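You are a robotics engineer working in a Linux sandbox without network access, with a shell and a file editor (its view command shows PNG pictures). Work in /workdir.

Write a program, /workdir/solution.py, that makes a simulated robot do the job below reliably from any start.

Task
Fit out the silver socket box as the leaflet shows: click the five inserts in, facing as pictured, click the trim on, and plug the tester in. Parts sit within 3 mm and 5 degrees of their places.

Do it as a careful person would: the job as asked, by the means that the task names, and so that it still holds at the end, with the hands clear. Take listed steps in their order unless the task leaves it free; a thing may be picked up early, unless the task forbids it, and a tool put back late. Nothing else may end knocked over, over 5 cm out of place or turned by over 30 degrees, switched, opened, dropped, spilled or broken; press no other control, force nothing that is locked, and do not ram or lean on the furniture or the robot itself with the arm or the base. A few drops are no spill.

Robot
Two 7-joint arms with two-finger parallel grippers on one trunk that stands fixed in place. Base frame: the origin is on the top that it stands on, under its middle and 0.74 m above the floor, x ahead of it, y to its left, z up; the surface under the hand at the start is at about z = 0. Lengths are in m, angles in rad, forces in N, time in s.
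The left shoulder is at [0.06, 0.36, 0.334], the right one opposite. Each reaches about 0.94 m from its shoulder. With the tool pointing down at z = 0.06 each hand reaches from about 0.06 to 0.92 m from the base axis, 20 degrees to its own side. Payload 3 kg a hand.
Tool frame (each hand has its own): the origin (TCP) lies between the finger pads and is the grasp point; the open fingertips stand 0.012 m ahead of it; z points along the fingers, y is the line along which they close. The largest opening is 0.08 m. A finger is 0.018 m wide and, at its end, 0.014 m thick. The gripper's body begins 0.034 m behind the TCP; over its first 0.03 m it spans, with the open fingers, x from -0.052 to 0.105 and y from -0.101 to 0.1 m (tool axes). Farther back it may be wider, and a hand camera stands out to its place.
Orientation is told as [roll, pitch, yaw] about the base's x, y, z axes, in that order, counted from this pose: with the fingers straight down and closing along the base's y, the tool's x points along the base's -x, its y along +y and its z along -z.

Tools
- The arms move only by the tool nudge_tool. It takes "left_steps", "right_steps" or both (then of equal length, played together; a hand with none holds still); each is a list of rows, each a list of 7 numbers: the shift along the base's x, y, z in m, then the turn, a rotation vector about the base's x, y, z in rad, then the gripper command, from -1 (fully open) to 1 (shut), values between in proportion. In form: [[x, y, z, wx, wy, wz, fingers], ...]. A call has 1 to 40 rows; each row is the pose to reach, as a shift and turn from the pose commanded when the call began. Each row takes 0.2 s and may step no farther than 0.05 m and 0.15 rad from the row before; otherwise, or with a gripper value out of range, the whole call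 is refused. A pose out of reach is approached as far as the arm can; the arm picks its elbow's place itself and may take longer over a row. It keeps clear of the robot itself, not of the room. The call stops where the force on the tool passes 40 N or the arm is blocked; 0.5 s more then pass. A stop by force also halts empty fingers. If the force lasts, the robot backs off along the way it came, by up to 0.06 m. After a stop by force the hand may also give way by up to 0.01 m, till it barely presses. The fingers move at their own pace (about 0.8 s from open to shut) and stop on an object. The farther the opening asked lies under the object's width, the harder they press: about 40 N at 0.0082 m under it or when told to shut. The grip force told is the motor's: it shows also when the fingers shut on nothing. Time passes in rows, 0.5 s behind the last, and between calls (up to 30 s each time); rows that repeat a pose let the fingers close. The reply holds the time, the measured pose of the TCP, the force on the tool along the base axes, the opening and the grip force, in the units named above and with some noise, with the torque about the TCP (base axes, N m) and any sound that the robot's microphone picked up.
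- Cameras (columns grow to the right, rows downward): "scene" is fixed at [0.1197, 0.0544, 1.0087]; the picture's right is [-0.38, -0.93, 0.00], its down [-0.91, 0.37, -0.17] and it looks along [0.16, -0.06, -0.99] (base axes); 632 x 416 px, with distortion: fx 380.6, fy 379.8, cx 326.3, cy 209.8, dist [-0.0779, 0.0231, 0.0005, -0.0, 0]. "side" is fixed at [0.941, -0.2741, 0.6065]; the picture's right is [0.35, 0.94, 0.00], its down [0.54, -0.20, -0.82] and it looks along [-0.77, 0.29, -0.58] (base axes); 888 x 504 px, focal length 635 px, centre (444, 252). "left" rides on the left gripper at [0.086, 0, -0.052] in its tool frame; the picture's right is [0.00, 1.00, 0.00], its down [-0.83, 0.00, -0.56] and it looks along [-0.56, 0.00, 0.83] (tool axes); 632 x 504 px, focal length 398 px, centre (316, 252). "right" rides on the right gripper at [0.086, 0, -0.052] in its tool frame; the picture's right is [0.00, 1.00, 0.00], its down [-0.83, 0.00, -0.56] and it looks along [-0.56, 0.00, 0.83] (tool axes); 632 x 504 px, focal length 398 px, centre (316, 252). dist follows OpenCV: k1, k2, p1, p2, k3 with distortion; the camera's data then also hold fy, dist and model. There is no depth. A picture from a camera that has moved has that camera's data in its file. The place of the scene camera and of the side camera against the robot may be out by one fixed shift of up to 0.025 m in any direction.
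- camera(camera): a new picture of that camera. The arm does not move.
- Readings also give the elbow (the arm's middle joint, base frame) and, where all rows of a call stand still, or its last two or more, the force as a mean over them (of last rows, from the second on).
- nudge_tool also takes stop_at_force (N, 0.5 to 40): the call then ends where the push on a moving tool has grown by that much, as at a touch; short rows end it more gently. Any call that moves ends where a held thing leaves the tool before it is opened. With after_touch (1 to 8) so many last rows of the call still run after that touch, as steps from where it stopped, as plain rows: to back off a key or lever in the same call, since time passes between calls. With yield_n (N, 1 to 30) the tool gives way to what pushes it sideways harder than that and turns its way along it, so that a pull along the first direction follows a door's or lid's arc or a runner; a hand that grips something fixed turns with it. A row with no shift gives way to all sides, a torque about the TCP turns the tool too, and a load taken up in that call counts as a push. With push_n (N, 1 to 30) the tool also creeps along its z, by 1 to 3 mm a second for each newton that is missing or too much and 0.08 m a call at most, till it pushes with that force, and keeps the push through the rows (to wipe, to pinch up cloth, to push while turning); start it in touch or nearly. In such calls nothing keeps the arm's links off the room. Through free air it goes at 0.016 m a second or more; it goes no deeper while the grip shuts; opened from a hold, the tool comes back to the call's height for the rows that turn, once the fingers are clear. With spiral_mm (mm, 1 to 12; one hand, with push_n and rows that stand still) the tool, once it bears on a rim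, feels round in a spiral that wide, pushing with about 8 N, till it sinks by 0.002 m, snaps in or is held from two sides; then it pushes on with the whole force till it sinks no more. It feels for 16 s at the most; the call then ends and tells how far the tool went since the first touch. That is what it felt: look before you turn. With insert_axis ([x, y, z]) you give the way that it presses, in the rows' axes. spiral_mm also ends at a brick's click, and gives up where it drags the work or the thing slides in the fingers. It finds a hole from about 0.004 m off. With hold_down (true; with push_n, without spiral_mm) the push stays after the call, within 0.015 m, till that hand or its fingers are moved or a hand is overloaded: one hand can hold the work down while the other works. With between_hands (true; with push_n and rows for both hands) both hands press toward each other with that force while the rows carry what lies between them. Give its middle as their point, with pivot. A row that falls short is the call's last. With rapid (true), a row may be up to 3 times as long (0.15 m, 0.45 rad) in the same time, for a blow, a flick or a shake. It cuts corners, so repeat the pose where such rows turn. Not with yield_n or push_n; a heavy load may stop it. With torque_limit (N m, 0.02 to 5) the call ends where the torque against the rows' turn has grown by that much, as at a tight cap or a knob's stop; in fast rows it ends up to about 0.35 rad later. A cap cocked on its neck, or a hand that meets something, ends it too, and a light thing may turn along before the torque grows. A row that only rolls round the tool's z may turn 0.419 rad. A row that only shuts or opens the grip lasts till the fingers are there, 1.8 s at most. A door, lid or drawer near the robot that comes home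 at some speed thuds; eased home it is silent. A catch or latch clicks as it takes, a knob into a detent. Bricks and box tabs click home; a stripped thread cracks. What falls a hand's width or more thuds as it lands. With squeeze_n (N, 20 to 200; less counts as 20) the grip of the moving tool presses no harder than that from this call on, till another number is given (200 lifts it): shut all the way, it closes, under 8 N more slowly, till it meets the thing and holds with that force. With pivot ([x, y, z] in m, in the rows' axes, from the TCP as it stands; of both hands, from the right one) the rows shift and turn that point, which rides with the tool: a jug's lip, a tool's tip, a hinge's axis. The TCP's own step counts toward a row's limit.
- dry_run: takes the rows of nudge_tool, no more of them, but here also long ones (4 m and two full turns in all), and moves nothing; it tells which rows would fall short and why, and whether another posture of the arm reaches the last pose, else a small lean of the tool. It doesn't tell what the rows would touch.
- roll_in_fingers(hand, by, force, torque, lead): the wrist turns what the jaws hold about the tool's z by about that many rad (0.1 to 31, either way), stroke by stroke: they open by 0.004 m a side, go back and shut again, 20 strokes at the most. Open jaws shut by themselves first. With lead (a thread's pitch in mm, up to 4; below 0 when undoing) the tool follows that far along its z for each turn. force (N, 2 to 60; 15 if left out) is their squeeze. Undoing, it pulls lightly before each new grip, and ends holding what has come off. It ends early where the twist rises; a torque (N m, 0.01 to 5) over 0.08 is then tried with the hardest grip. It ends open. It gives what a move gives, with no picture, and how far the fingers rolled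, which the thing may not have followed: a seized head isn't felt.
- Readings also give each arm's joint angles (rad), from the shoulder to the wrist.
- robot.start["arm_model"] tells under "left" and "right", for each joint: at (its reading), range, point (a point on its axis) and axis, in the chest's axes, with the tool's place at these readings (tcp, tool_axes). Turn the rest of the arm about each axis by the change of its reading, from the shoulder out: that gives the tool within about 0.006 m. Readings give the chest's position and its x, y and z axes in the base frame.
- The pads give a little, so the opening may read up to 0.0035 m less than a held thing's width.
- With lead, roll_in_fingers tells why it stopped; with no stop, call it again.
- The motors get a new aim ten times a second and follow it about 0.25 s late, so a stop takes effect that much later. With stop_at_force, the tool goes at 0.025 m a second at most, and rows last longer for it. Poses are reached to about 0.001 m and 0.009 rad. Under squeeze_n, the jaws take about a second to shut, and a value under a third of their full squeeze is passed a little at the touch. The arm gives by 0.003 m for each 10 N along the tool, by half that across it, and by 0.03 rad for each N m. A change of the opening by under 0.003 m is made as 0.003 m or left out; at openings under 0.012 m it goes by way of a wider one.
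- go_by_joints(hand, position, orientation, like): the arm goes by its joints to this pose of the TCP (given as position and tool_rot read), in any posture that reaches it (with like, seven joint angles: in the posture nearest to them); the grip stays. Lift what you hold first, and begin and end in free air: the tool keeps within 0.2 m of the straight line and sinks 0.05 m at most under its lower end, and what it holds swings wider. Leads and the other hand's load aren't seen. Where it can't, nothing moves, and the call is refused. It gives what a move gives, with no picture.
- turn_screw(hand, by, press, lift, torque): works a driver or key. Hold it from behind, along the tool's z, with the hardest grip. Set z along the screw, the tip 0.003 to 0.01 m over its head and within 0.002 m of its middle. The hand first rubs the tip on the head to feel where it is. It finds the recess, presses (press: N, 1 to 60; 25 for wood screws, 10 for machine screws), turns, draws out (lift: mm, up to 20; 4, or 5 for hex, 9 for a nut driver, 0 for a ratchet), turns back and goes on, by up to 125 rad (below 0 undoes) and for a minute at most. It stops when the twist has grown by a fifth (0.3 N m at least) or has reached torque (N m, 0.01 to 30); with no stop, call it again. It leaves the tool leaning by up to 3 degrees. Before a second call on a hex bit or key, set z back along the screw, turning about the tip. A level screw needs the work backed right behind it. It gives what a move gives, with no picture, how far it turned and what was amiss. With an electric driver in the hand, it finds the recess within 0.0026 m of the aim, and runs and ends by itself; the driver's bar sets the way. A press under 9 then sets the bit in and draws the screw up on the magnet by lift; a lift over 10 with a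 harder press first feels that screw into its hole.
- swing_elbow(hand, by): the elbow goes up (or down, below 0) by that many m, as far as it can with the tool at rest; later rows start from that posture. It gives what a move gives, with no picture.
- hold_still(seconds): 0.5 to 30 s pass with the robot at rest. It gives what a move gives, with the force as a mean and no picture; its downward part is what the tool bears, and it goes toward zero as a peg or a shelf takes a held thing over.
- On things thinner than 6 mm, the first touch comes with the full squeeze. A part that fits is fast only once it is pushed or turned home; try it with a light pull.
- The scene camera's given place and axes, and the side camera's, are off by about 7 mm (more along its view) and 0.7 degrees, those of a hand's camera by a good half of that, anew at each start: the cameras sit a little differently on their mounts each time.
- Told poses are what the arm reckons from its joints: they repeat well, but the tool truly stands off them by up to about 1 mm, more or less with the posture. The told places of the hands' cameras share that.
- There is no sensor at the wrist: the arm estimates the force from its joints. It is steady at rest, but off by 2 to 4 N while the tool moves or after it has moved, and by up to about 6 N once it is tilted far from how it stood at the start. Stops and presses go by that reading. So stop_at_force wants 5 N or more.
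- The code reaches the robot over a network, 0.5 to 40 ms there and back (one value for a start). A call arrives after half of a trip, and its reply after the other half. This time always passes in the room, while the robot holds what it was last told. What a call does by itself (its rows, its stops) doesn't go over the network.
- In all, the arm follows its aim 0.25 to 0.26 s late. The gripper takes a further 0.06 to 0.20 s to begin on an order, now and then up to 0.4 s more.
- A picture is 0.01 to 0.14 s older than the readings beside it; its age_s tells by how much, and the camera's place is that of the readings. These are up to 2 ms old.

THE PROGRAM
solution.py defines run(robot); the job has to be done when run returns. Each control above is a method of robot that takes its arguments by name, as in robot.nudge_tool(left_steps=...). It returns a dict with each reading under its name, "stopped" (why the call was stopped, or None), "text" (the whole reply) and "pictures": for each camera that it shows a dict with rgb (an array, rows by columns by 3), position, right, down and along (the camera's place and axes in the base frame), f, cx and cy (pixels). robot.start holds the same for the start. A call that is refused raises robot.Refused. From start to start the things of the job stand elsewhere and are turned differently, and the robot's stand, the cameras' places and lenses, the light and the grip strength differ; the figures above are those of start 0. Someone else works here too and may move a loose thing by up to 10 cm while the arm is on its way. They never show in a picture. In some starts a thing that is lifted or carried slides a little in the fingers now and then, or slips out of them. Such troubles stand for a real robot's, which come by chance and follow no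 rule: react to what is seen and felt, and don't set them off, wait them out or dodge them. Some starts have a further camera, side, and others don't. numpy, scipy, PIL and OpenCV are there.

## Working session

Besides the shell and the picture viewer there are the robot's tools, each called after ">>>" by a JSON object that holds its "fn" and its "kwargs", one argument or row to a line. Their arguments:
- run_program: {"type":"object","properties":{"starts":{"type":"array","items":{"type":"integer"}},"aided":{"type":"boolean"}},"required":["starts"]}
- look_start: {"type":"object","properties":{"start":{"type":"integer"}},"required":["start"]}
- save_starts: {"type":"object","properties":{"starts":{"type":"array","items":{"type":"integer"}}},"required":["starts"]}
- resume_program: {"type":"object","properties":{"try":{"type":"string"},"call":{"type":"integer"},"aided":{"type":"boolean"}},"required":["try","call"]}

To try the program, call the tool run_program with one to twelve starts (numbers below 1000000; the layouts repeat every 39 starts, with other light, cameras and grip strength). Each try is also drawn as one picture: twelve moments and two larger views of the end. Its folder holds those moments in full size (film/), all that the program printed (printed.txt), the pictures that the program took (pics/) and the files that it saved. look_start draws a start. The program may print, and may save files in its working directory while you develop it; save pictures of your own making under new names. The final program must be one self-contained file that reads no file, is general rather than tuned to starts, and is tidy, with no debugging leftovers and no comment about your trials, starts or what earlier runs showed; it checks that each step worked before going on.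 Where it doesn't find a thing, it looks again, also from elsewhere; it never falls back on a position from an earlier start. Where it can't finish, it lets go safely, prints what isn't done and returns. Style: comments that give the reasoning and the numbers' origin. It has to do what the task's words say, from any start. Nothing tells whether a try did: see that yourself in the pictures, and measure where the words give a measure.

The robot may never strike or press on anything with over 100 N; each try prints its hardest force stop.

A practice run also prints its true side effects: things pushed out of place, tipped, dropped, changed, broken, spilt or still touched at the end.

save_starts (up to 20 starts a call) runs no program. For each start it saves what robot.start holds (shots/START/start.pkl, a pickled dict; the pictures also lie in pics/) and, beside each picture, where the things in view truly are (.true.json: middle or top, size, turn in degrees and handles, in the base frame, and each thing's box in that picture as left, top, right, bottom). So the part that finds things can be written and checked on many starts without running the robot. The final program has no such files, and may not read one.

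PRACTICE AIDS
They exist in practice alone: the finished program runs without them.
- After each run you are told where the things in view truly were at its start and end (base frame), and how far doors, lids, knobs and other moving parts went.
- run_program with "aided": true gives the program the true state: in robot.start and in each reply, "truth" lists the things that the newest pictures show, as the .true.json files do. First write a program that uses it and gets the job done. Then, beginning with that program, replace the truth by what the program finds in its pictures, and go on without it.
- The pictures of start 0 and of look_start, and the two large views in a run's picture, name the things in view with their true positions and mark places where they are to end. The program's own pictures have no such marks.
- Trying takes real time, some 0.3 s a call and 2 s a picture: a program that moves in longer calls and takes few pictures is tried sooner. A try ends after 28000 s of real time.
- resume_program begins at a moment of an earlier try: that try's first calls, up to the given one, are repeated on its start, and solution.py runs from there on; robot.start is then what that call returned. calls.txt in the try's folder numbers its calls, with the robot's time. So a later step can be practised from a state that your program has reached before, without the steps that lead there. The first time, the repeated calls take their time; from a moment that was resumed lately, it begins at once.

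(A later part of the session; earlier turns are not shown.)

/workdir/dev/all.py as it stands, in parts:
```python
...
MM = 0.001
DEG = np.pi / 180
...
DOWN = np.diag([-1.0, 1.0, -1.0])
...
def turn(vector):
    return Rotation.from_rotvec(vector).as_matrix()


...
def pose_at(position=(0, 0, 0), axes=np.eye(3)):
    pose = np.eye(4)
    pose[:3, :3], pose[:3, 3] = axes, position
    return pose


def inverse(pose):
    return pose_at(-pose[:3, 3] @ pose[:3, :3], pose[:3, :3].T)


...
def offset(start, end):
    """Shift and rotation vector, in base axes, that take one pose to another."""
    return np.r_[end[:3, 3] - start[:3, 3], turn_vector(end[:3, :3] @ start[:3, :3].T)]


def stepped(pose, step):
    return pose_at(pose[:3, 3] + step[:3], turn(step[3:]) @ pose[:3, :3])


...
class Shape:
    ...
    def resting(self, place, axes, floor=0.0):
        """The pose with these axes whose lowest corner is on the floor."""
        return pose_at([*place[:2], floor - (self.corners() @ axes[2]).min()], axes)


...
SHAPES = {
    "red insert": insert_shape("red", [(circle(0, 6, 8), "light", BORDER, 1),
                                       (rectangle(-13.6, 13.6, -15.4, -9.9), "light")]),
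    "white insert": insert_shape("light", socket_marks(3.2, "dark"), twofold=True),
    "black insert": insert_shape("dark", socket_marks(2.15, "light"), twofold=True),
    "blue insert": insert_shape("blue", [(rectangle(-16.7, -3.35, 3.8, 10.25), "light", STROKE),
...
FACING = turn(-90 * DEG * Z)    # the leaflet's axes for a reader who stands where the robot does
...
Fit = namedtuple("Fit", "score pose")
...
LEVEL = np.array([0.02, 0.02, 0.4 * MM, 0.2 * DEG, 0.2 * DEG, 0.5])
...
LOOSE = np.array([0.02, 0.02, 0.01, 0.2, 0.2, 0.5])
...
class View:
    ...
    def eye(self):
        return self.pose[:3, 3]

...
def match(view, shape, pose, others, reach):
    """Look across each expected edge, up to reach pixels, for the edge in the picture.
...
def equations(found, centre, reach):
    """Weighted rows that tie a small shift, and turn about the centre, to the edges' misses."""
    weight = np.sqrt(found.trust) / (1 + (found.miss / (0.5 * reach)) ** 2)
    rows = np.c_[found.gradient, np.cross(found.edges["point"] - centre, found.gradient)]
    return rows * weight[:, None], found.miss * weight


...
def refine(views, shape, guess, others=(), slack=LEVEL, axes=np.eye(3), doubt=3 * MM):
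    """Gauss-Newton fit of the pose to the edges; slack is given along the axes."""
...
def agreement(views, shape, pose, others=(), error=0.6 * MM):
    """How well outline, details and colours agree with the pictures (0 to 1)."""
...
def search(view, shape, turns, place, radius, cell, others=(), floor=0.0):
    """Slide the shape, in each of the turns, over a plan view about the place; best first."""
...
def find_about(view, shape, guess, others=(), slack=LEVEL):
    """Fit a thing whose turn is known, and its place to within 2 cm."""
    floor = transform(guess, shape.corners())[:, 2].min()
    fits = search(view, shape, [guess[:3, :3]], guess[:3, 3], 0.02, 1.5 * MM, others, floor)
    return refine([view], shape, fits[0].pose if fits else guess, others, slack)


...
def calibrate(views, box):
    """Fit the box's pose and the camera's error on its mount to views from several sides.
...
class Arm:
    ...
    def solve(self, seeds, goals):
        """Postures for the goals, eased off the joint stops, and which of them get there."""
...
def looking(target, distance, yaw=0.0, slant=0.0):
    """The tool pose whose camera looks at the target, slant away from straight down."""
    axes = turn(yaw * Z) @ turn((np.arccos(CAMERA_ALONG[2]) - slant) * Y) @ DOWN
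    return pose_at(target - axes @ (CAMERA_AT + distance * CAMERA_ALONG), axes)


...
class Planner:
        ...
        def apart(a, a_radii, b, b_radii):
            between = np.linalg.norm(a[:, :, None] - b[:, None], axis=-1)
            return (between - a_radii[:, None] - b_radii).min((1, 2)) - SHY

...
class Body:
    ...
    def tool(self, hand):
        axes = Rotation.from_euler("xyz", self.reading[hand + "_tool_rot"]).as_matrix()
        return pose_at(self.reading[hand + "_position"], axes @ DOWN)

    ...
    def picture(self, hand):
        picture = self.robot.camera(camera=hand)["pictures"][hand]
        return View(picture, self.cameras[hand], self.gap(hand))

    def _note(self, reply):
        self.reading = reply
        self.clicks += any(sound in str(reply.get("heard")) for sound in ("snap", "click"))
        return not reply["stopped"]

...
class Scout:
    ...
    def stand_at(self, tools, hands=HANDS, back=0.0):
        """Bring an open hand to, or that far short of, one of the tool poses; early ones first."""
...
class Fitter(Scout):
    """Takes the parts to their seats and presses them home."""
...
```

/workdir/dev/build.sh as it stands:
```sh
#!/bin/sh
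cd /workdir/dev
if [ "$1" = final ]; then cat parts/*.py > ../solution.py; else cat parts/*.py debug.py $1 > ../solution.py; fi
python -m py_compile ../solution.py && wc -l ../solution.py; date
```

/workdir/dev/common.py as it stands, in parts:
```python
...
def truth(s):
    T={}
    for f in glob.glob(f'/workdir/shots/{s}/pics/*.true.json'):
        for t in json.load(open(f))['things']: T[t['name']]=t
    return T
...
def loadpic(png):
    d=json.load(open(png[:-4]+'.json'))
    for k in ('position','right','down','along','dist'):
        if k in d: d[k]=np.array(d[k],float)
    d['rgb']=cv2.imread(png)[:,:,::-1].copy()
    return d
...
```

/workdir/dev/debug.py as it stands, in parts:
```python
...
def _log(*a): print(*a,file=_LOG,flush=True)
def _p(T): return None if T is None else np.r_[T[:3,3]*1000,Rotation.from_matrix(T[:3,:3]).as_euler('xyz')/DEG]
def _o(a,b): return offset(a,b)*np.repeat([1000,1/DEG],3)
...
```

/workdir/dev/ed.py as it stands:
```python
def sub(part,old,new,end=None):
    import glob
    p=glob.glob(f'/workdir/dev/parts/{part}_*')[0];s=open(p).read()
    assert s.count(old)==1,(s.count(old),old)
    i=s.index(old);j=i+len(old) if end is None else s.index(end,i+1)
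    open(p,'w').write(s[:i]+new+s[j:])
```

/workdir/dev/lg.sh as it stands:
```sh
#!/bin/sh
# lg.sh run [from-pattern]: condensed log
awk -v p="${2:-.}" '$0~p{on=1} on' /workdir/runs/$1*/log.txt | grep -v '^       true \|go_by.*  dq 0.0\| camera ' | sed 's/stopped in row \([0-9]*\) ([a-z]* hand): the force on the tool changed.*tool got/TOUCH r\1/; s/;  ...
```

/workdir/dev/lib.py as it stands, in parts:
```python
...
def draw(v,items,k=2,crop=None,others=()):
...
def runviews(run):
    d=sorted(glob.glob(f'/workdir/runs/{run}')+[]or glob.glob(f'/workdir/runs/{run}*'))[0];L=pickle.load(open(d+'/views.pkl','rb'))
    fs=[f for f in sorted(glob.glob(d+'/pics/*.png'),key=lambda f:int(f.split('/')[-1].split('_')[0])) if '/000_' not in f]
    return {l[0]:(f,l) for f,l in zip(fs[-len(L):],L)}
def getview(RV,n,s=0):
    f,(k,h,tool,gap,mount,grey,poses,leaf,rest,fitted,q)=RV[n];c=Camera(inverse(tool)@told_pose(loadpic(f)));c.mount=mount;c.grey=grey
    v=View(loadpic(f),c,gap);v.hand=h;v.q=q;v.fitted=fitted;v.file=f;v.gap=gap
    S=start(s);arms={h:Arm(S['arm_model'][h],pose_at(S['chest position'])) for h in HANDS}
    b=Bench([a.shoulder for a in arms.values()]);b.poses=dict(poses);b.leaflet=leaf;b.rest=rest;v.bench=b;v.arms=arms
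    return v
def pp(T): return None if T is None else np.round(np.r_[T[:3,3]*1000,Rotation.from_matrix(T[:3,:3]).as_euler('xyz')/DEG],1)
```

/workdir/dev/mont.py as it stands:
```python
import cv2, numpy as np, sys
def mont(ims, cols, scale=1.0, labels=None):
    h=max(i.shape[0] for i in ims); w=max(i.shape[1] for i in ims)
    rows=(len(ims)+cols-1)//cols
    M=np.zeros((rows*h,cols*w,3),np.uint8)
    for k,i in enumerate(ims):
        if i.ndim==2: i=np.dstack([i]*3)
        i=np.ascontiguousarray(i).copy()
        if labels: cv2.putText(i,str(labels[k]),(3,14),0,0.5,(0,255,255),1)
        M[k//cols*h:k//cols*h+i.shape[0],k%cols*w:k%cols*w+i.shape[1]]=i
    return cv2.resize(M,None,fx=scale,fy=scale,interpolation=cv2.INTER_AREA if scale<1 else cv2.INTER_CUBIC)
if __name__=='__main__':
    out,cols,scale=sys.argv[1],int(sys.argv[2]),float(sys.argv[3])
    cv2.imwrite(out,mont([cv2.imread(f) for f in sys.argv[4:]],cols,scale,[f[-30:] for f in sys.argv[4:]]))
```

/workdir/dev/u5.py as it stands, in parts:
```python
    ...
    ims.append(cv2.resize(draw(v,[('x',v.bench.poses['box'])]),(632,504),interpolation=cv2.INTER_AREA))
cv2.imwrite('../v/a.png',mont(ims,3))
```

```bash
cd /workdir/dev; grep -H '^calibrate' ../runs/02[34]*/log.txt | cut -c1-200; grep -H -m1 'true socket box' ../runs/02[34]*/log.txt; cat common.py; cat t1.py | head -40; ./lg.sh 024_start13 | head -60
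```

```text
../runs/023_start0/log.txt:calibrate 3 0.92 [300.4 -25.   42.   -0.    0.  -89.9] mount [ 2.4 -1.7 -1.1  0.  -0.2 -0.2] (0.9s)
../runs/023_start0/log.txt:calibrate 3 0.87 [300.1 -24.8  42.   -0.    0.  -90.6] mount [-1.  -2.8  0.4 -0.4 -0.  -0. ] (0.9s)
../runs/023_start11/log.txt:calibrate 3 0.84 [300.3 -24.8  41.8  -0.    0.1 -90.1] mount [-1.6 -3.7  1.3  0.1  0.1  0.1] (0.9s)
../runs/023_start11/log.txt:calibrate 3 0.87 [299.7 -25.5  41.8  -0.    0.1 -90.3] mount [-3.1 -6.7 -8.2  0.1 -0.   0.1] (0.9s)
../runs/023_start14/log.txt:calibrate 3 0.86 [300.3 -24.4  41.7  -0.   -0.2 -90.1] mount [-0.7 -2.  -6.4 -0.3 -0.3 -0.2] (0.9s)
../runs/023_start14/log.txt:calibrate 3 0.90 [300.1 -24.7  41.7  -0.   -0.2 -89.6] mount [-3.5  2.4 -8.9  0.  -0.4 -0.2] (1.0s)
../runs/023_start3/log.txt:calibrate 3 0.76 [299.6 -24.1  42.1  -0.   -0.1 -90. ] mount [ 0.  -2.8 -1.7  0.  -0.2 -0.1] (0.9s)
../runs/023_start3/log.txt:calibrate 3 0.87 [299.8 -25.3  42.1  -0.   -0.1 -90.4] mount [-2.6 -1.9 -0.5  0.3  0.1  0.1] (0.9s)
../runs/023_start4/log.txt:calibrate 3 0.88 [300.1 124.6  42.1  -0.    0.1 -89.5] mount [ 5.1  1.5  4.9 -0.1  0.3  0.1] (0.9s)
../runs/023_start4/log.txt:calibrate 3 0.86 [300.2 125.1  42.1  -0.    0.1 -90. ] mount [-6.3 -0.2 -3.1 -0.7  0.3  0.3] (1.0s)
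../runs/024_start11/log.txt:calibrate 3 0.85 [300.5 -25.   41.1   0.   -0.4  89.8] mount [-3.2 -4.1  1.9  0.1  0.6  0.4] (0.8s)
../runs/024_start11/log.txt:calibrate 3 0.86 [299.6 -25.5  41.1   0.1  -0.4  89.6] mount [-4.  -7.  -7.8  0.   0.2  0.3] (0.8s)
../runs/024_start12/log.txt:calibrate 3 0.86 [299.8  75.   41.4  -0.   -0.3 -90.2] mount [ 5.5  3.5 -2.6 -0.3 -0.4 -0.3] (0.8s)
../runs/024_start12/log.txt:calibrate 3 0.91 [299.7  75.3  41.4  -0.   -0.3 -90.2] mount [ -1.6   0.7 -10.    0.2  -0.4  -0.2] (0.8s)
../runs/024_start13/log.txt:calibrate 3 0.83 [250.1 125.9  41.5   0.    0.  -90.7] mount [ 1.2  4.7 -0.9 -0.3 -0.2 -0.1] (0.8s)
../runs/024_start13/log.txt:calibrate 3 0.81 [250.8 127.4  41.5   0.    0.  -90. ] mount [-0.7  3.4 -0.2 -0.1 -0.4 -0.2] (0.9s)
../runs/024_start14/log.txt:calibrate 3 0.83 [300.4 -24.5  40.8   0.    0.7  89.8] mount [ 0.7 -2.1 -5.8 -0.2 -0.8 -0.4] (0.8s)
../runs/024_start14/log.txt:calibrate 3 0.88 [300.1 -24.8  40.8   0.    0.7  90.5] mount [-2.2  2.1 -8.1  0.  -0.8 -0.5] (0.8s)
../runs/024_start2/log.txt:calibrate 3 0.88 [249.7  24.7  42.1  -0.    0.2 -89.7] mount [ 1.5 -2.4  2.3 -0.8  0.4  0.2] (0.8s)
../runs/024_start2/log.txt:calibrate 3 0.84 [249.9  24.5  42.1  -0.    0.2 -90.1] mount [-1.4  4.5 -3.2  0.1  0.7  0.4] (0.9s)
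../runs/024_start5/log.txt:calibrate 3 0.85 [249.7 175.1  41.5   0.   -0.1 -90.1] mount [ 0.1  0.3  2.3 -0.1  0.2  0.1] (0.9s)
../runs/024_start6/log.txt:calibrate 3 0.86 [300.8 -25.   42.8   0.   -0.4  89.9] mount [-1.5  2.2  1.7  0.5 -0.3 -0.2] (0.8s)
../runs/024_start6/log.txt:calibrate 3 0.84 [300.  -27.6  42.8   0.   -0.4  90.1] mount [-6.1 -1.7  0.1  0.2  0.8  0.6] (0.9s)
../runs/024_start9/log.txt:calibrate 3 0.89 [300.5  25.1  42.1  -0.    0.3 -90.1] mount [-1.4  0.8  0.8 -0.1 -0.1 -0. ] (0.8s)
../runs/024_start9/log.txt:calibrate 3 0.89 [299.9  25.   42.1  -0.    0.3 -90.1] mount [-2.1  2.2  1.  -0.3  0.2  0.1] (0.8s)
../runs/023_start0/log.txt:       true socket box leaflet (0.631, 0.033, 0.133, -104.0, 0)
../runs/023_start11/log.txt:       true socket box leaflet (0.621, 0.002, 0.133, -96.0, 0)
../runs/023_start14/log.txt:       true socket box leaflet (0.624, -0.127, 0.133, -80.0, 0)
../runs/023_start3/log.txt:       true socket box leaflet (0.65, 0.047, 0.133, -87.0, 0)
../runs/023_start4/log.txt:       true socket box leaflet (0.595, 0.21, 0.133, -90.0, 0)
../runs/024_start11/log.txt:       true socket box leaflet (0.621, 0.002, 0.133, -96.0, 0)
../runs/024_start12/log.txt:       true socket box leaflet (0.579, 0.161, 0.133, -95.0, 0)
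../runs/024_start13/log.txt:       true socket box leaflet (0.633, 0.13, 0.133, -90.0, 0)
../runs/024_start14/log.txt:       true socket box leaflet (0.624, -0.127, 0.133, -80.0, 0)
../runs/024_start2/log.txt:       true socket box leaflet (0.601, -0.079, 0.133, -95.0, 0)
../runs/024_start5/log.txt:       true socket box leaflet (0.614, 0.274, 0.133, -88.0, 0)
../runs/024_start6/log.txt:       true socket box leaflet (0.606, -0.004, 0.133, -96.0, 0)
../runs/024_start9/log.txt:       true socket box leaflet (0.583, -0.07, 0.133, -96.0, 0)
import json,pickle,glob,numpy as np,cv2,sys
sys.path.insert(0,'/workdir/dev'); sys.path.insert(0,'/workdir')
from mont import mont
def truth(s):
    T={}
    for f in glob.glob(f'/workdir/shots/{s}/pics/*.true.json'):
        for t in json.load(open(f))['things']: T[t['name']]=t
    return T
def start(s): return pickle.load(open(f'/workdir/shots/{s}/start.pkl','rb'))
def loadpic(png):
    d=json.load(open(png[:-4]+'.json'))
    for k in ('position','right','down','along','dist'):
        if k in d: d[k]=np.array(d[k],float)
    d['rgb']=cv2.imread(png)[:,:,::-1].copy()
    return d
def proj(p,P):
    P=np.asarray(P,float)-p['position']
    x=P@p['right'];y=P@p['down'];z=np.maximum(P@p['along'],1e-4)
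    x=x/z;y=y/z
    if 'dist' in p:
        k1,k2,p1,p2,k3=p['dist'];r=x*x+y*y;g=1+k1*r+k2*r*r+k3*r**3
        x,y=x*g+2*p1*x*y+p2*(r+2*x*x),y*g+p1*(r+2*y*y)+2*p2*x*y
    return np.stack([p['cx']+p['f']*x,p['cy']+p.get('fy',p['f'])*y],-1)
def rect(p,o,u,v,w,h,res):
    a,b=np.meshgrid((np.arange(int(w/res))+.5)*res-w/2,(np.arange(int(h/res))+.5)*res-h/2)
    P=np.array(o)+a[...,None]*np.array(u)+b[...,None]*np.array(v)
    m=proj(p,P).astype(np.float32)
    return cv2.remap(p['rgb'],m[...,0],m[...,1],cv2.INTER_CUBIC)
def ray(p,uv):
    if 'dist' in p:
        K=np.array([[p['f'],0,p['cx']],[0,p['fy'],p['cy']],[0,0,1]])
        x,y=cv2.undistortPoints(np.array([[uv]],float),K,p['dist'])[0,0]
    else: x,y=(uv[0]-p['cx'])/p['f'],(uv[1]-p['cy'])/p['f']
    d=p['along']+x*p['right']+y*p['down']; return d/np.linalg.norm(d)
def onz(p,uv,z):
    d=ray(p,uv); return p['position']+d*(z-p['position'][2])/d[2]
def tri(obs):
    A=np.zeros((3,3));b=np.zeros(3)
    for p,uv in obs:
        d=ray(p,uv);M=np.eye(3)-np.outer(d,d);A+=M;b+=M@p['position']
    return np.linalg.solve(A,b)
np.set_printoptions(precision=4,suppress=True,linewidth=200)
from lib import *
import time
for d in sorted(glob.glob('../runs/005_start*')):
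    s=int(d.split('start')[1]);T=truth(s);cams={h:Camera(CAM) for h in HANDS}
    V=[mkview(f,cams['left' if 'left' in f else 'right']) for f in sorted(glob.glob(d+'/pics/*.png')) if '/000' not in f]
    t0=time.time()
    lf=find_leaflet([V[1],V[4]]);t=T['socket box leaflet'];R=turn(t['yaw']*DEG*Z);t1=time.time()
    box=find_long([V[1],V[4]],SHAPES['box'],[turn(a*DEG*Z)@FACING for a in range(-20,21,2)]);t2=time.time()
    c=[calibrate(V[k:k+3],box.pose) for k in (0,3)]
    oth=SHAPES['box'].placed(c[0].pose);t3=time.time()
    trim=find_long([V[1],V[4]],SHAPES['trim'],turns_with([Z],2,180),oth,.012)
    print(s,'leaf %.2f'%lf.score,err('box',lf.pose,pose_at(np.r_[t['centre'][:2],0]-R[:,1]*.0965,R))[[0,1,5]],'box %.2f %.2f %.2f'%(box.score,c[0].score,c[1].score),c[0].pose[:2,3],c[1].pose[:2,3],'trim %.2f'%trim.score,err('trim',trim.pose,tpose(T,'trim'))[[0,1,5]],np.round([t1-t0,t2-t1,t3-t2,time.time()-t3],1))
    oth+=[(lf.pose@pose_at(axes=LEAN),(-.21,0,-.005),(.21,.3,0))]+SHAPES['trim'].placed(trim.pose)
    for n in [*INSERTS,'tester','stand']:
        o=[];t0=time.time()
        for v in V:
            for pl in spots(v,SHAPES[n].colour,oth,.35,.03):
                f=find_resting(v,SHAPES[n],pl,oth,SHAPES[n].ups[:1]);tp=tpose(T,n)
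                if tp is None: o.append('%.2f?'%f.score);continue
                e=err(n,f.pose,tp);D=np.linalg.norm(e[:3]);A=np.linalg.norm(e[3:])
                if D>30: o+=['X%.2f'%f.score]*int(f.score>.25)
                else: o.append('%.2f'%f.score+('' if D<2.5 and A<3 else '(%.0f,%.0f)'%(D,A)))
        print('   ',n[:5],*o,'t%.1f'%(time.time()-t0),end='')
    print()
 #1 t1 nudge l [508.4 309.8 420.2] [ 0.2 -0.1 0. ] F [ 1.5 0.8 -0.4] gap 80.0 
 #2 t2 nudge r [559.2 -87.9 419.8] [ 0. -0.1 0. ] F [1.1 0.3 0.2] gap 80.0 
find_leaflet 0.29 [539. 139. 0. 0. 0. -91.6] 
calibrate 3 0.83 [250.1 125.9 41.5 0. 0. -90.7] mount [ 1.2 4.7 -0.9 -0.3 -0.2 -0.1] 
calibrate 3 0.81 [250.8 127.4 41.5 0. 0. -90. ] mount [-0.7 3.4 -0.2 -0.1 -0.4 -0.2] 
refit trim 0.89 [341.5 192.4 16. 0. 0. 90.9] d[-0. -0. 0. -0. 0. 0.] 
find trim False 0.89 [341.5 192.4 16. 0. 0. 90.9] (1.4s)
refit trim 0.93 [342.6 191.2 16.1 -0. 0. 90.8] d[-0. -0. 0. -0. 0. -0.] 
find trim False 0.93 [342.6 191.2 16.1 -0. 0. 90.8] (1.4s)
refit trim 0.90 [344.3 185.3 16.1 -0. 0. 90.5] d[-0. -0.2 0.2 -0. -0. -0. ] 
find trim False 0.90 [344.3 185.3 16.1 -0. 0. 90.5] (1.2s)
refit trim 0.96 [345.2 188.5 16.2 -0. 0.1 90.2] d[-0. -0.1 0.3 0.1 -0. 0. ] 
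find trim False 0.96 [345.2 188.5 16.2 -0. 0.1 90.2] (1.3s)
find stand False 0.80 [196.5 -92.5 12.4 -0. 0. -90.4] 
find stand False 0.47 [787.6 577.6 12.5 -0. -0. 90.4] 
find stand False 0.83 [196.6 -96.6 12.4 0. -0. 89.9] 
find stand False 0.29 [ 786.8 -106. 12.5 0. -0. 91.5] 
find tester False 0.68 [334.8 -28.7 17.8 90. 0. 149. ] 
find tester False 0.62 [335.7 -29.1 17.8 90. 0. 148.9] 
find tester False 0.73 [335.1 -34.2 17.8 90. -0. 148.2] 
find tester False 0.71 [335.7 -30.7 17.8 90. -0. 147.7] 
find red insert False 0.91 [136.3 18.5 18.9 -0. -0. 114. ] 
find red insert False 0.00 None 
find red insert False 0.91 [138.4 14.3 18.9 -0. 0. 113.5] 
find red insert False 0.00 None 
find white insert False 0.80 [194.3 294.6 18.9 -0. 0. 19.6] 
find white insert False 0.19 [262.1 -44.8 19. 0. 0. 90.7] 
find white insert False 0.05 [298. -0.3 19. 0. 0. 96.6] 
find white insert False 0.05 [374.4 -9. 19. -0. 0. 142.2] 
find blue insert False 0.89 [ 235.3 394.7 18.9 -0. -0. -152. ] 
find blue insert False 0.90 [ 236.5 393.7 18.9 -0. -0. -151.8] 
find blue insert False 0.00 None 
find blue insert False 0.00 None 
find green insert False 0.85 [ 194. 205.9 19. 0. 0. -176.3] 
find green insert False 0.00 None 
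find green insert False 0.00 None 
find green insert False 0.00 None 
find black insert False 0.80 [ 275. -125.2 18.9 0. -0. 98.6] 
find black insert False 0.74 [ 275.7 -126.2 18.9 -0. 0. 98.7] 
find black insert False 0.90 [ 274.8 -130.2 19. 0. 0. 97.8] 
find black insert False 0.92 [ 274.3 -127.4 19. 0. 0. -82.2] 
===== red insert
next_move red insert right take [ 136.3 18.5 38.9 -180. 0. 24. ] goal [250.9 231.4 30.5 0. 0. -90. ] slack 0.018000000000000002 open 0.061 (1.1s)
refit stand 0.73 [194.4 -94.7 12.5 0. 0. 89.6] d[-2.2 1.9 0.1 -0. -0. -0.3] 
refit red insert 0.89 [135.6 16.9 19. -0. -0.1 113. ] d[-0.7 -1.6 0.1 0.1 -0. -1. ] 
 #38 t74 nudge r [136.4 18.6 113. ] [ 0.1 0. -156. ] F [1.6 0. 1.2] gap 60.8 
 #39 t76 nudge r [135.5 16.6 74. ] [ -0.2 0.1 -156.9] F [1.4 0.8 2.3] gap 60.8 
 #40 t79 nudge r [135.5 17.1 38.9] [ -0.3 0.1 -156.9] F [0.7 0.9 0.2] gap 60.8 
find_held red insert 0.90 d[-0.8 0.9 1.2 -0. 0. 0. ] 
 #42 t81 nudge r [135.7 16.9 38.9] [ -0.3 0.1 -156.9] F [1. 1. 0.1] gap 44.0 
 #43 t89 nudge r [198.3 134.9 108.4] [ 0.1 0. 91.2] F [0.1 0.5 0.5] gap 44.0 
 #44 t95 nudge r [249.9 230.3 108.6] [ 0.1 -0.4 0.1] F [ 0.4 -0.9 0.3] gap 44.0 
find_held red insert 0.88 d[-0.1 0.2 -0.1 -0. 0. 0. ] 
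box_in [-0.9 -1.2 -0.1 0.1 0. -0.5] 
 #46 t97 nudge r [249.5 229. 83.8] [-0.2 0.3 -0.4] F [ 0.8 -0.2 1.4] gap 44.0 
find_held red insert 0.90 d[0. 0. 0. 0. 0. 0.] 
box_in [-1.2 -1.2 -0. 0. 0. -0.6] 
 #48 t98 nudge r [249.4 229.1 84.2] [-0.1 0.2 -0.4] F [ 0.9 -0.1 1.5] gap 44.0 
 #49 t99 nudge r [249.4 229.1 84.1] [-0.1 -0.3 -0.9] F [1.4 0.1 0.8] gap 44.0 
 #50 t100 nudge r [248.3 228.9 83.9] [-0.1 -0.3 -0.9] F [ 1.9 -0.5 0.8] gap 44.0 
```

```bash
cd /workdir/dev; cat > e1.py <<'EOF'
from ed import sub
sub('c','def calibrate(views, box):','''def calibrate(views, box):
    """Fit the box's pose and the cameras' errors on their mounts to views from several sides.

    A mount's error turns with the hand while the box stays, which tells the two apart."""
    cameras, shape = list(dict.fromkeys(view.camera for view in views)), SHAPES["box"]
    box = guess = shape.resting(box[:3, 3], turn(np.arctan2(box[1, 0], box[0, 0]) * Z))
    # The box is screwed flat to the bench; a hand camera is out by about 4 mm and 0.4 degrees.
    prior = np.diag(1 / np.r_[0.02, 0.02, 0.02 * MM, 0.02 * DEG, 0.02 * DEG, 0.1,
                              ([4 * MM] * 3 + [0.4 * DEG] * 3) * len(cameras)])
    seen = [find_about(view, shape, box, slack=LOOSE).pose for view in views]
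    for reach in (3, 4, 3, 2, 2):
        mounts = [offset(camera.mount, np.eye(4)) for camera in cameras]
        parts = [(prior, prior @ np.concatenate([offset(box, guess), *mounts]))]
        for view, pose in zip(views, seen):
            found = match(view, shape, pose, (), reach)
            rows, wanted = equations(found, pose[:3, 3], reach)
            own = equations(found, view.eye, reach)[0] @ np.kron(np.eye(2), view.told[:3, :3])
            own = np.kron([camera is view.camera for camera in cameras], own)
            parts.append((np.c_[rows, -own], wanted + rows @ offset(box, pose)))
        rows, wanted = map(np.concatenate, zip(*parts))
        steps = np.linalg.solve(rows.T @ rows, rows.T @ wanted).reshape(-1, 6)
        box = stepped(box, steps[0])
        for camera, step in zip(cameras, steps[1:]):
            camera.mount = stepped(camera.mount, step)
        seen = [box] * len(views)
    return Fit(agreement(views, shape, box), box)


#END''')
import glob
p=glob.glob('parts/c_*')[0];s=open(p).read();s=s[:s.index('#END')];open(p,'w').write(s)
sub('c','''    changes = ([pose_at(x * MM * X)''','''    changes = [pose_at(axes=turn(k * DEG * axis)) for k in (90, 180, 270)]
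    if shape in (SHAPES["trim"], SHAPES["box"]):
        changes = [pose_at(x * MM * X) for x in (-6, 6)]
''','    fits = [fit] + [refine')
sub('c','quarter turns or, for the trim, a bar\'s width along','quarter turns or, for long things, a bar\'s width along')
EOF
python e1.py; tail -5 parts/c_*; cat > v1.py <<'EOF'
from lib import *
for d in sorted(glob.glob('../runs/019*')+glob.glob('../runs/02[2-9]*')):
    s=int(d.split('start')[1]);T=truth(s)
    if len(sys.argv)>1 and not any(a in d for a in sys.argv[1:]): continue
    RV=runviews(d.split('/')[-1]);ks=sorted(RV)
    V=[getview(RV,k,s) for k in ks[4:10]];V=[v for v in V if len(v.bench.poses)==1]
    if not V: continue
    cams={}
    for v in V: v.camera=cams.setdefault(v.hand,v.camera);v.camera.mount=np.eye(4)
    box=V[0].bench.poses['box']
    if box[1,0]>0: box=box@pose_at(axes=turn(np.pi*Z))
    f=calibrate(V,box);t=[t for n,t in T.items() if 'box' in n and 'leaf' not in n][0]
    print(d[8:],len(V),'%.2f'%f.score,np.round(np.r_[(f.pose[:2,3]-t['centre'][:2])*1000,pp(f.pose)[5]-t['yaw']],2),*[pp(c.mount) for c in cams.values()])
    for v in V:
        g=refine([v],SHAPES['box'],f.pose,(),LEVEL)
        print('     ',v.hand,pp(v.tool)[3:],'%.2f %.2f'%(agreement([v],SHAPES['box'],f.pose),g.score),np.round(offset(f.pose,g.pose)*np.repeat([1000,1/DEG],3),2))
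    if len(sys.argv)>1: cv2.imwrite('../v/a.png',np.vstack([np.hstack([draw(v,[('box',f.pose)],1) for v in V[k:k+3]]) for k in (0,3)]))
EOF
python v1.py
```

```text
            camera.mount = stepped(camera.mount, step)
        seen = [box] * len(views)
    return Fit(agreement(views, shape, box), box)

Traceback (most recent call last):
  File "/workdir/dev/v1.py", line 12, in <module>
    f=calibrate(V,box);t=[t for n,t in T.items() if 'box' in n and 'leaf' not in n][0]
                         ~~~~~~~~~~~~~~~~~~~~~~~~~~~~~~~~~~~~~~~~~~~~~~~~~~~~~~~~~~^^^
IndexError: list index out of range
```

```bash
cd /workdir/dev; python -c "
from common import *
for s in range(28): print(s,{k:(v['centre'],v['yaw']) for k,v in truth(s).items() if 'box' in k or 'bay' in k}); 
print(truth(0).keys())"; grep -h 'true ' ../runs/024_start13/log.txt | awk '{print $2,$3,$4}' | sort | uniq -c
```

```text
0 {'socket box leaflet': ([0.631, 0.033, 0.133], -104.0)}
1 {'socket box leaflet': ([0.654, 0.149, 0.133], -89.0)}
2 {'socket box leaflet': ([0.601, -0.079, 0.133], -95.0)}
3 {'socket box leaflet': ([0.65, 0.047, 0.133], -87.0)}
4 {'socket box leaflet': ([0.595, 0.21, 0.133], -90.0)}
5 {'socket box leaflet': ([0.614, 0.274, 0.133], -88.0)}
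6 {'socket box leaflet': ([0.606, -0.004, 0.133], -96.0)}
7 {'socket box leaflet': ([0.605, 0.075, 0.133], -80.0)}
8 {'socket box leaflet': ([0.639, -0.001, 0.133], -98.0)}
9 {'socket box leaflet': ([0.583, -0.07, 0.133], -96.0)}
10 {'socket box leaflet': ([0.64, -0.178, 0.133], -95.0)}
11 {'socket box leaflet': ([0.621, 0.002, 0.133], -96.0)}
12 {'socket box leaflet': ([0.579, 0.161, 0.133], -95.0)}
13 {'socket box leaflet': ([0.633, 0.13, 0.133], -90.0)}
14 {'socket box leaflet': ([0.624, -0.127, 0.133], -80.0)}
15 {'socket box leaflet': ([0.642, -0.042, 0.133], -92.0)}
16 {'socket box leaflet': ([0.594, 0.074, 0.133], -93.0)}
17 {'socket box leaflet': ([0.6, 0.004, 0.133], -91.0)}
18 {'socket box leaflet': ([0.661, 0.024, 0.133], -85.0)}
19 {'socket box leaflet': ([0.617, 0.116, 0.133], -91.0)}
20 {'socket box leaflet': ([0.569, 0.057, 0.133], -88.0)}
21 {'socket box leaflet': ([0.622, 0.031, 0.133], -85.0)}
22 {'socket box leaflet': ([0.668, 0.18, 0.133], -97.0)}
23 {'socket box leaflet': ([0.606, -0.025, 0.133], -92.0)}
24 {'socket box leaflet': ([0.682, 0.059, 0.133], -87.0)}
25 {'socket box leaflet': ([0.635, 0.226, 0.133], -94.0)}
26 {'socket box leaflet': ([0.647, 0.003, 0.133], -87.0)}
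27 {'socket box leaflet': ([0.646, -0.124, 0.133], -99.0)}
dict_keys(['red breaker insert', 'white socket insert', 'black socket insert', 'blue charger insert', 'green network insert', 'black trim frame', 'yellow socket tester', 'socket box leaflet', 'tester stand', 'trim rest'])
      1 black socket insert
      1 black trim frame
      1 blue charger insert
      1 green network insert
      1 keypad lock leaflet
     13 red breaker insert
      1 socket box leaflet
      1 tester stand (0.195,
      1 trim rest (0.341,
     12 white socket insert
      1 yellow socket tester
```

```bash
cd /workdir/dev; sed -i "s/t=\[t for n,t in T.items().*/t=dict(centre=np.round(f.pose[:3,3]\/.025)*.025,yaw=-90)/" v1.py; python v1.py
```

```text
019_start0 6 0.88 [ 0.32 -0.   -0.2 ] [ 3.2 -2.  -0.9 -0.  -0.4  0.2] [-2.  -2.1  0.3 -0.3  0.2 -0.3]
      right [-179.9   -4.2 -120. ] 0.86 0.87 [ 0.16 -0.03 -0.05  0.04  0.05 -0.03]
      right [ 179.7   -4.2 -164.9] 0.95 0.95 [ 0.02  0.02 -0.06  0.    0.07  0.01]
      right [-179.8   -4.1  120. ] 0.90 0.91 [ 0.07  0.13  0.03 -0.03  0.07  0.01]
      left [-179.7   -4.3 -104.9] 0.80 0.81 [-0.12  0.22 -0.32  0.05  0.1   0.01]
      left [-180.    -4.3 -165.1] 0.89 0.91 [-0.19 -0.07  0.15  0.06  0.38  0.02]
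      left [-179.8   -4.3  119.9] 0.85 0.88 [-0.07 -0.33 -0.17 -0.01  0.18 -0.04]
019_start11 6 0.84 [-0.25 -0.22 -0.3 ] [-1.2 -5.   1.  -0.1 -0.1  0.3] [-3.3 -6.2 -8.6  0.2  0.1  0. ]
      right [-179.8   -4.1 -120. ] 0.76 0.84 [ 0.44 -0.24 -0.47  0.22  0.18 -0.04]
      right [ 179.9   -4.1 -165.2] 0.89 0.90 [ 0.19  0.06 -0.04 -0.03  0.32 -0.  ]
      right [179.9  -4.2 120. ] 0.70 0.85 [ 0.47  0.7  -0.3  -0.3   0.22 -0.  ]
      left [-179.8   -4.2 -104.9] 0.84 0.85 [-0.09  0.13 -0.08  0.05  0.07 -0.  ]
      left [ 180.    -4.2 -165. ] 0.92 0.93 [-0.03  0.04  0.02 -0.03  0.37  0.01]
      left [179.9  -4.3 120. ] 0.89 0.91 [-0.18 -0.08  0.02  0.03  0.22 -0.02]
019_start14 6 0.87 [0.16 0.28 0.2 ] [-1.3 -2.5 -6.8 -0.4 -0.2 -0.4] [-4.1  3.1 -9.4  0.1 -0.3  0.1]
      right [-180.    -4.1 -120. ] 0.80 0.81 [ 0.16 -0.05  0.03  0.07  0.09 -0.05]
      right [-180.    -4.3 -165.1] 0.87 0.88 [ 0.08  0.16 -0.05 -0.12  0.17 -0.07]
      right [-179.9   -4.   119.8] 0.84 0.88 [ 0.13  0.26 -0.3  -0.14  0.2  -0.  ]
      left [ 180.    -4.1 -105. ] 0.87 0.88 [-0.13 -0.04 -0.04  0.08  0.07  0.02]
      left [ 179.9   -4.  -165. ] 0.91 0.92 [-0.11 -0.1   0.1   0.06  0.27  0.03]
      left [-179.9   -4.   119.8] 0.89 0.92 [ 0.   -0.34 -0.14  0.05  0.16  0.01]
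019_start3 6 0.75 [-0.43 -0.25  0.  ] [-0.3 -5.2 -1.7 -0.5 -0.4 -0.2] [-4.3 -2.4 -0.5  0.2  0.5 -0.2]
      right [-179.8   -4.1 -119.9] 0.67 0.71 [ 0.04  0.49 -0.29  0.15  0.14  0.  ]
      right [ 179.8   -4.  -165.3] 0.81 0.82 [-0.02 -0.01  0.05 -0.02  0.15  0.09]
      right [-179.9   -4.3  119.9] 0.36 0.85 [-1.31  1.13 -0.1  -0.33  0.19  0.12]
      left [-179.7   -4.1 -105. ] 0.77 0.78 [-0.02 -0.16  0.01  0.04  0.05 -0.07]
      left [-180.    -4.1 -165.1] 0.92 0.93 [ 0.1  -0.15 -0.09  0.13  0.08  0.09]
      left [-179.9   -4.3  120. ] 0.89 0.91 [0.13 0.01 0.09 0.05 0.04 0.12]
019_start4 6 0.87 [ 0.19 -0.36  0.6 ] [ 5.6  1.8  4.8 -0.1  0.2 -0.1] [-6.3 -0.4 -2.9 -0.7  0.2 -0.5]
      right [-179.8   -4.3 -120.2] 0.90 0.92 [-0.06 -0.14 -0.18  0.13  0.25  0.03]
      right [ 179.9   -4.2 -165.2] 0.90 0.91 [-0.04 -0.09  0.02  0.06  0.37  0.07]
      right [-179.7   -4.2  120. ] 0.87 0.89 [ 0.12 -0.29 -0.18 -0.08  0.14 -0.01]
      left [-179.9   -4.  -120.1] 0.85 0.87 [ 0.28  0.41 -0.33  0.07  0.14 -0.06]
      left [ 179.9   -4.  -165.2] 0.87 0.89 [-0.08  0.17  0.05 -0.14  0.33 -0.02]
      left [179.8  -4.3 119.9] 0.79 0.87 [-0.01  0.41 -0.32 -0.22  0.22 -0.09]
019_start7 6 0.82 [-0.3  -0.64  0.2 ] [ 0.5  0.3  8.8  0.1 -0.3 -0.3] [ 1.6 -2.3 -9.8 -0.   0.2 -0.2]
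      right [-179.9   -4.2 -120. ] 0.83 0.83 [ 0.06 -0.01 -0.01 -0.02  0.07 -0.08]
      right [-179.8   -4.1 -165.1] 0.87 0.89 [ 0.02  0.29  0.13 -0.12  0.13 -0.01]
      right [179.9  -4.1 119.9] 0.75 0.83 [-0.2   0.66  0.26 -0.17  0.14 -0.06]
      left [ 179.9   -4.  -120. ] 0.76 0.85 [-0.17 -0.49 -0.08  0.12  0.23  0.08]
      left [-179.8   -4.1 -165. ] 0.90 0.93 [ 0.02 -0.18  0.03  0.12  0.38 -0.03]
      left [-179.9   -4.1  120. ] 0.80 0.84 [ 0.27 -0.25 -0.13 -0.06  0.18  0.06]Traceback (most recent call last):
  File "/workdir/dev/v1.py", line 5, in <module>
    RV=runviews(d.split('/')[-1]);ks=sorted(RV)
  File "/workdir/dev/lib.py", line 31, in runviews
    return {l[0]:(f,l) for f,l in zip(fs[-len(L):],L)}
                                          ~~~^^^
TypeError: object of type 'NoneType' has no len()
```

```bash
cd /workdir/dev; python v1.py 024_start6;python v1.py 024_start13
```

```text
024_start6 6 0.68 [-0.06 -1.6   0.4 ] [ 0.8 -1.1  1.6 -0.1 -1.2 -0.9] [-6.8 -2.7  0.8  0.1  1.1  0.2]
      right [ 179.9   -4.2 -120. ] 0.70 0.88 [ 0.69  0.11  0.11 -0.05 -0.12 -0.39]
      right [ 179.9   -4.2 -165.2] 0.64 0.89 [-0.39  1.27  0.48 -0.6  -0.16 -0.3 ]
      right [179.8  -4.3 119.7] 0.58 0.93 [-0.35  2.44  0.35 -0.7   0.19 -0.36]
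      left [ 179.8   -4.  -105.2] 0.59 0.80 [-0.14 -1.01 -0.29  0.12  0.15  0.01]
      left [ 179.7   -4.1 -165.1] 0.76 0.89 [ 0.04 -0.74 -0.02  0.39  0.39  0.04]
      left [179.9  -4.  119.9] 0.76 0.90 [ 0.17 -0.55  0.18 -0.11  0.12  0.09]
024_start13 6 0.71 [0.18 1.22 0.  ] [-0.2  5.1 -1.2 -0.3  0.3 -0.7] [ 0.8  2.3 -1.3 -0.3 -1.  -0.3]
      right [-179.9   -4.2  -90. ] 0.71 0.77 [-0.13 -0.38 -0.03  0.2  -0.02  0.  ]
      right [ 179.9   -4.  -165.1] 0.82 0.83 [ 0.06 -0.12  0.02  0.06  0.06 -0.  ]
      right [-179.9   -4.2   89.9] 0.85 0.90 [ 0.01 -0.55 -0.44  0.04  0.02  0.02]
      left [-179.9   -4.3  -90.1] 0.51 0.72 [ 0.78  0.05  0.3   0.39 -0.06 -0.19]
      left [ 179.8   -4.4 -165.1] 0.78 0.83 [-0.21  0.51  0.21 -0.28  0.04 -0.12]
      left [-179.9   -4.3  119.8] 0.53 0.89 [ 0.07  1.91 -0.3  -0.16  0.2  -0.14]
```

View /workdir/v/a.png

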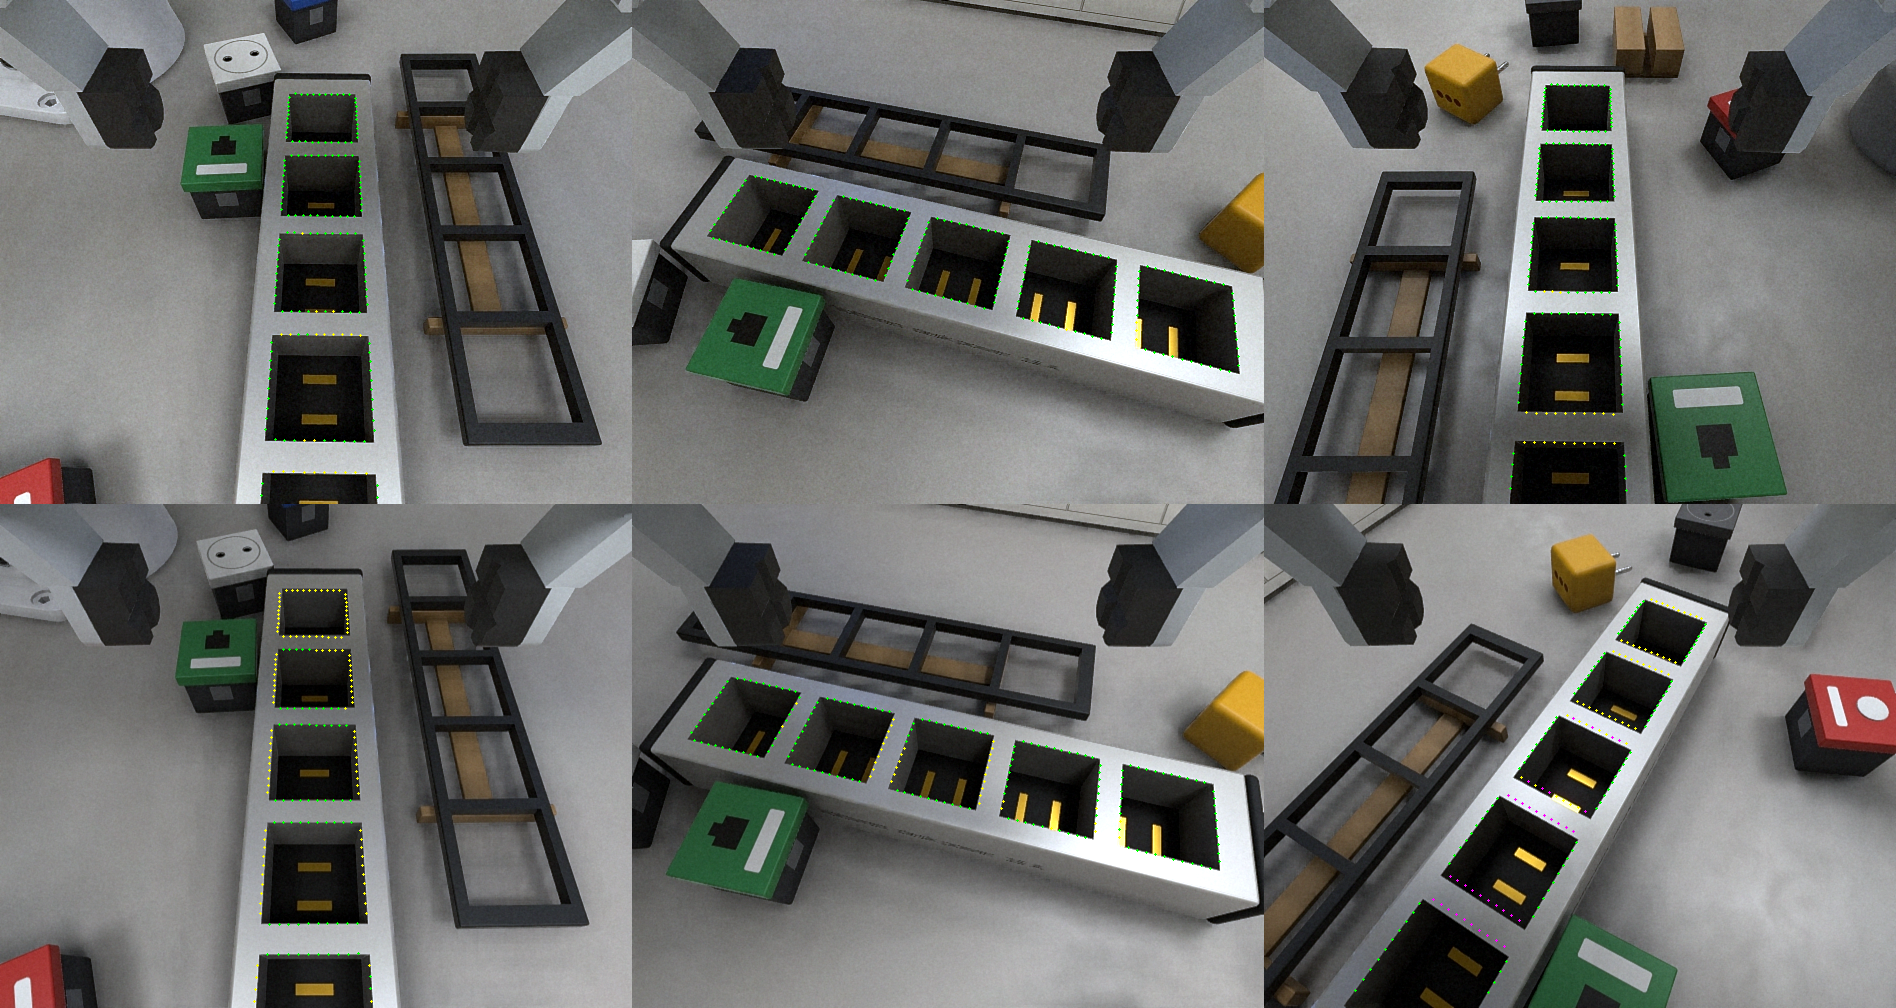

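```bash
cd /workdir/dev; cat > v2.py <<'EOF'
from lib import *
import re
for r in ('024_start13','024_start6','019_start3'):
    s=int(r.split('start')[1]);RV=runviews(r);L=open(f'../runs/{r}/log.txt').read()
    for k in sorted(RV)[:10]:
        v=getview(RV,k,s);m=re.search(r'#%d t\d+ (\w+) . (\[.*?\]) (\[.*?\])'%(k-1),L)
        print(r,k,loadpic(v.file).get('age_s'),m.groups(),np.round(v.tool[:3,3]*1000,1),np.round(Rotation.from_matrix(v.tool[:3,:3]@DOWN).as_euler('xyz')/DEG,1))
EOF
python v2.py
```

```text
024_start13 6 0.029 ('go_by', '[321.4 220.2 408.6]', '[ 0.1 34.   0.2]') [321.2 220.1 408.7] [ 0.2 34.1  0.3]
024_start13 8 0.035 ('go_by', '[366.9  99.8 440.9]', '[ 0.2 12.5 -0.1]') [366.6  99.6 441.1] [ 0.2 12.5 -0. ]
024_start13 11 0.037 ('go_by', '[ 322.3 -219.8  408.6]', '[-0.2 34.3 -0.2]') [ 322.2 -219.9  408.9] [-0.2 34.2 -0.1]
024_start13 13 0.034 ('go_by', '[367.  -99.8 440.5]', '[-0.2 12.4 -0.2]') [ 366.7 -100.   440.6] [-0.2 12.3 -0.2]
024_start13 15 0.045 ('go_by', '[247.3 118.2 147.5]', '[ 0.1  4.4 90. ]') [247.7 118.1 147.4] [-0.1  4.2 90. ]
024_start13 17 0.044 ('go_by', '[235.2 127.7 148. ]', '[ 0.1  4.1 15. ]') [235.1 127.5 148.2] [ 0.1  4.  14.9]
024_start13 19 0.038 ('go_by', '[247.8 143.6 148. ]', '[  0.    4.1 -90.1]') [247.1 144.  148. ] [ -0.1   4.2 -90.1]
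024_start13 24 0.026 ('go_by', '[250.1 113.1 147.7]', '[-0.1  4.4 89.9]') [250.  112.8 147.8] [-0.1  4.3 89.9]
024_start13 28 0.014 ('go_by', '[237.9 122.5 147.7]', '[ 0.1  4.4 14.8]') [237.7 122.3 147.8] [ 0.2  4.4 14.9]
024_start13 32 0.032 ('go_by', '[243.2 137.5 147.8]', '[ -0.1   4.2 -60.2]') [242.9 137.7 147.5] [ -0.1   4.3 -60.2]
024_start6 6 0.051 ('go_by', '[321.7 219.5 408.7]', '[ 0.1 34.   0. ]') [321.6 219.5 409. ] [ 0.1 34.   0.1]
024_start6 8 0.028 ('go_by', '[366.8 100.3 441. ]', '[ 0.  12.3  0.1]') [366.7 100.4 441.3] [ 0.  12.3  0.1]
024_start6 11 0.025 ('go_by', '[ 321.9 -219.8  409.2]', '[-0.2 33.8  0. ]') [ 321.7 -219.7  408.8] [-0.2 33.9  0. ]
024_start6 13 0.044 ('go_by', '[366.6 -99.6 440.8]', '[-0.1 12.4  0.1]') [366.7 -99.5 440.5] [-0.1 12.4  0.1]
024_start6 15 0.037 ('go_by', '[295.  -29.8 149.1]', '[ 0.1  4.2 59.9]') [295.2 -29.9 148.8] [ 0.1  4.2 60. ]
024_start6 17 0.04 ('go_by', '[289.2 -22.2 148.7]', '[ 0.1  4.2 14.8]') [289.4 -21.8 148.9] [ 0.1  4.2 14.8]
024_start6 19 0.033 ('go_by', '[295.8  -7.6 149.3]', '[  0.2   4.3 -60.3]') [295.7  -7.9 149.2] [  0.2   4.3 -60.3]
024_start6 23 0.032 ('go_by', '[297.5 -37.  149.2]', '[ 0.1  4.  74.8]') [297.2 -37.3 149.6] [ 0.2  4.  74.8]
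024_start6 25 0.035 ('go_by', '[288.  -28.2 149. ]', '[ 0.2  4.1 14.8]') [288.  -28.2 149.2] [ 0.3  4.1 14.9]
024_start6 27 0.045 ('go_by', '[293.9 -13.3 149.3]', '[  0.1   4.1 -60.2]') [293.7 -13.4 149.5] [  0.1   4.  -60.1]
019_start3 6 0.117 ('go_by', '[322.  219.8 408.7]', '[ 0.1 34.1 -0.1]') [322.  219.8 408.7] [ 0.1 34.1 -0.1]
019_start3 8 0.135 ('go_by', '[366.8 100.  441.2]', '[ 0.  12.3 -0.2]') [366.8 100.  441.2] [ 0.  12.3 -0.2]
019_start3 11 0.123 ('go_by', '[ 321.5 -219.4  408.6]', '[ 0.  34.1  0.1]') [ 321.5 -219.4  408.6] [ 0.  34.1  0.1]
019_start3 13 0.125 ('go_by', '[367.  -99.6 440.3]', '[-0.2 12.2 -0.1]') [367.  -99.6 440.3] [-0.2 12.2 -0.1]
019_start3 15 0.102 ('go_by', '[297.3 -34.8 148.2]', '[-0.2  4.1 60.1]') [297.3 -34.8 148.2] [-0.2  4.1 60.1]
019_start3 17 0.124 ('go_by', '[290.9 -27.1 148.3]', '[ 0.2  4.  14.7]') [290.9 -27.1 148.3] [ 0.2  4.  14.7]
019_start3 19 0.125 ('go_by', '[296.8 -13.1 148.1]', '[ -0.1   4.3 -60.1]') [296.8 -13.1 148.1] [ -0.1   4.3 -60.1]
019_start3 23 0.13 ('go_by', '[295.7 -36.8 148.7]', '[-0.3  4.1 75. ]') [295.7 -36.8 148.7] [-0.3  4.1 75. ]
019_start3 25 0.108 ('go_by', '[286.7 -27.5 148.7]', '[ 0.   4.1 14.9]') [286.7 -27.5 148.7] [ 0.   4.1 14.9]
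019_start3 27 0.126 ('go_by', '[293.3 -12.4 148.7]', '[ -0.1   4.3 -60. ]') [293.3 -12.4 148.7] [ -0.1   4.3 -60. ]
```

```bash
cd /workdir/dev; cat > probe.py <<'EOF'
def _run(robot):
    f=Fitter(robot);b=f.body;h='left'
    box=pose_at((.25,.125,.042),FACING);f.bench.poses['box']=box
    def pics(n):
        for k in range(n):
            v=b.picture(h);g=find_about(v,SHAPES['box'],box,slack=LOOSE)
            _log('PIC',np.round(_p(v.tool),2).tolist(),'box',np.round(_o(box,g.pose),2).tolist(),'incam',np.round(_p(inverse(v.pose)@g.pose),2).tolist())
            if k>0: b._note(robot.hold_still(seconds=.5))
    pics(5)
    for yaw in (15,-60,-90,-60):
        f.stand_at([looking(box[:3,3],.19,yaw*DEG,30*DEG),looking(box[:3,3],.19,(yaw+15)*DEG,30*DEG)],[h]);pics(4)
EOF
./build.sh probe.py; sed -n 28,36p ../runs/024_start13/calls.txt
```

```text
2010 ../solution.py
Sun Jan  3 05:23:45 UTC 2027
28 43.1 s camera
29 44.4 s go_by_joints
30 46.9 s go_by_joints
31 48.1 s go_by_joints
32 48.1 s camera
33 66.5 s go_by_joints
34 68.2 s go_by_joints
35 70.3 s go_by_joints
36 72.2 s go_by_joints
```

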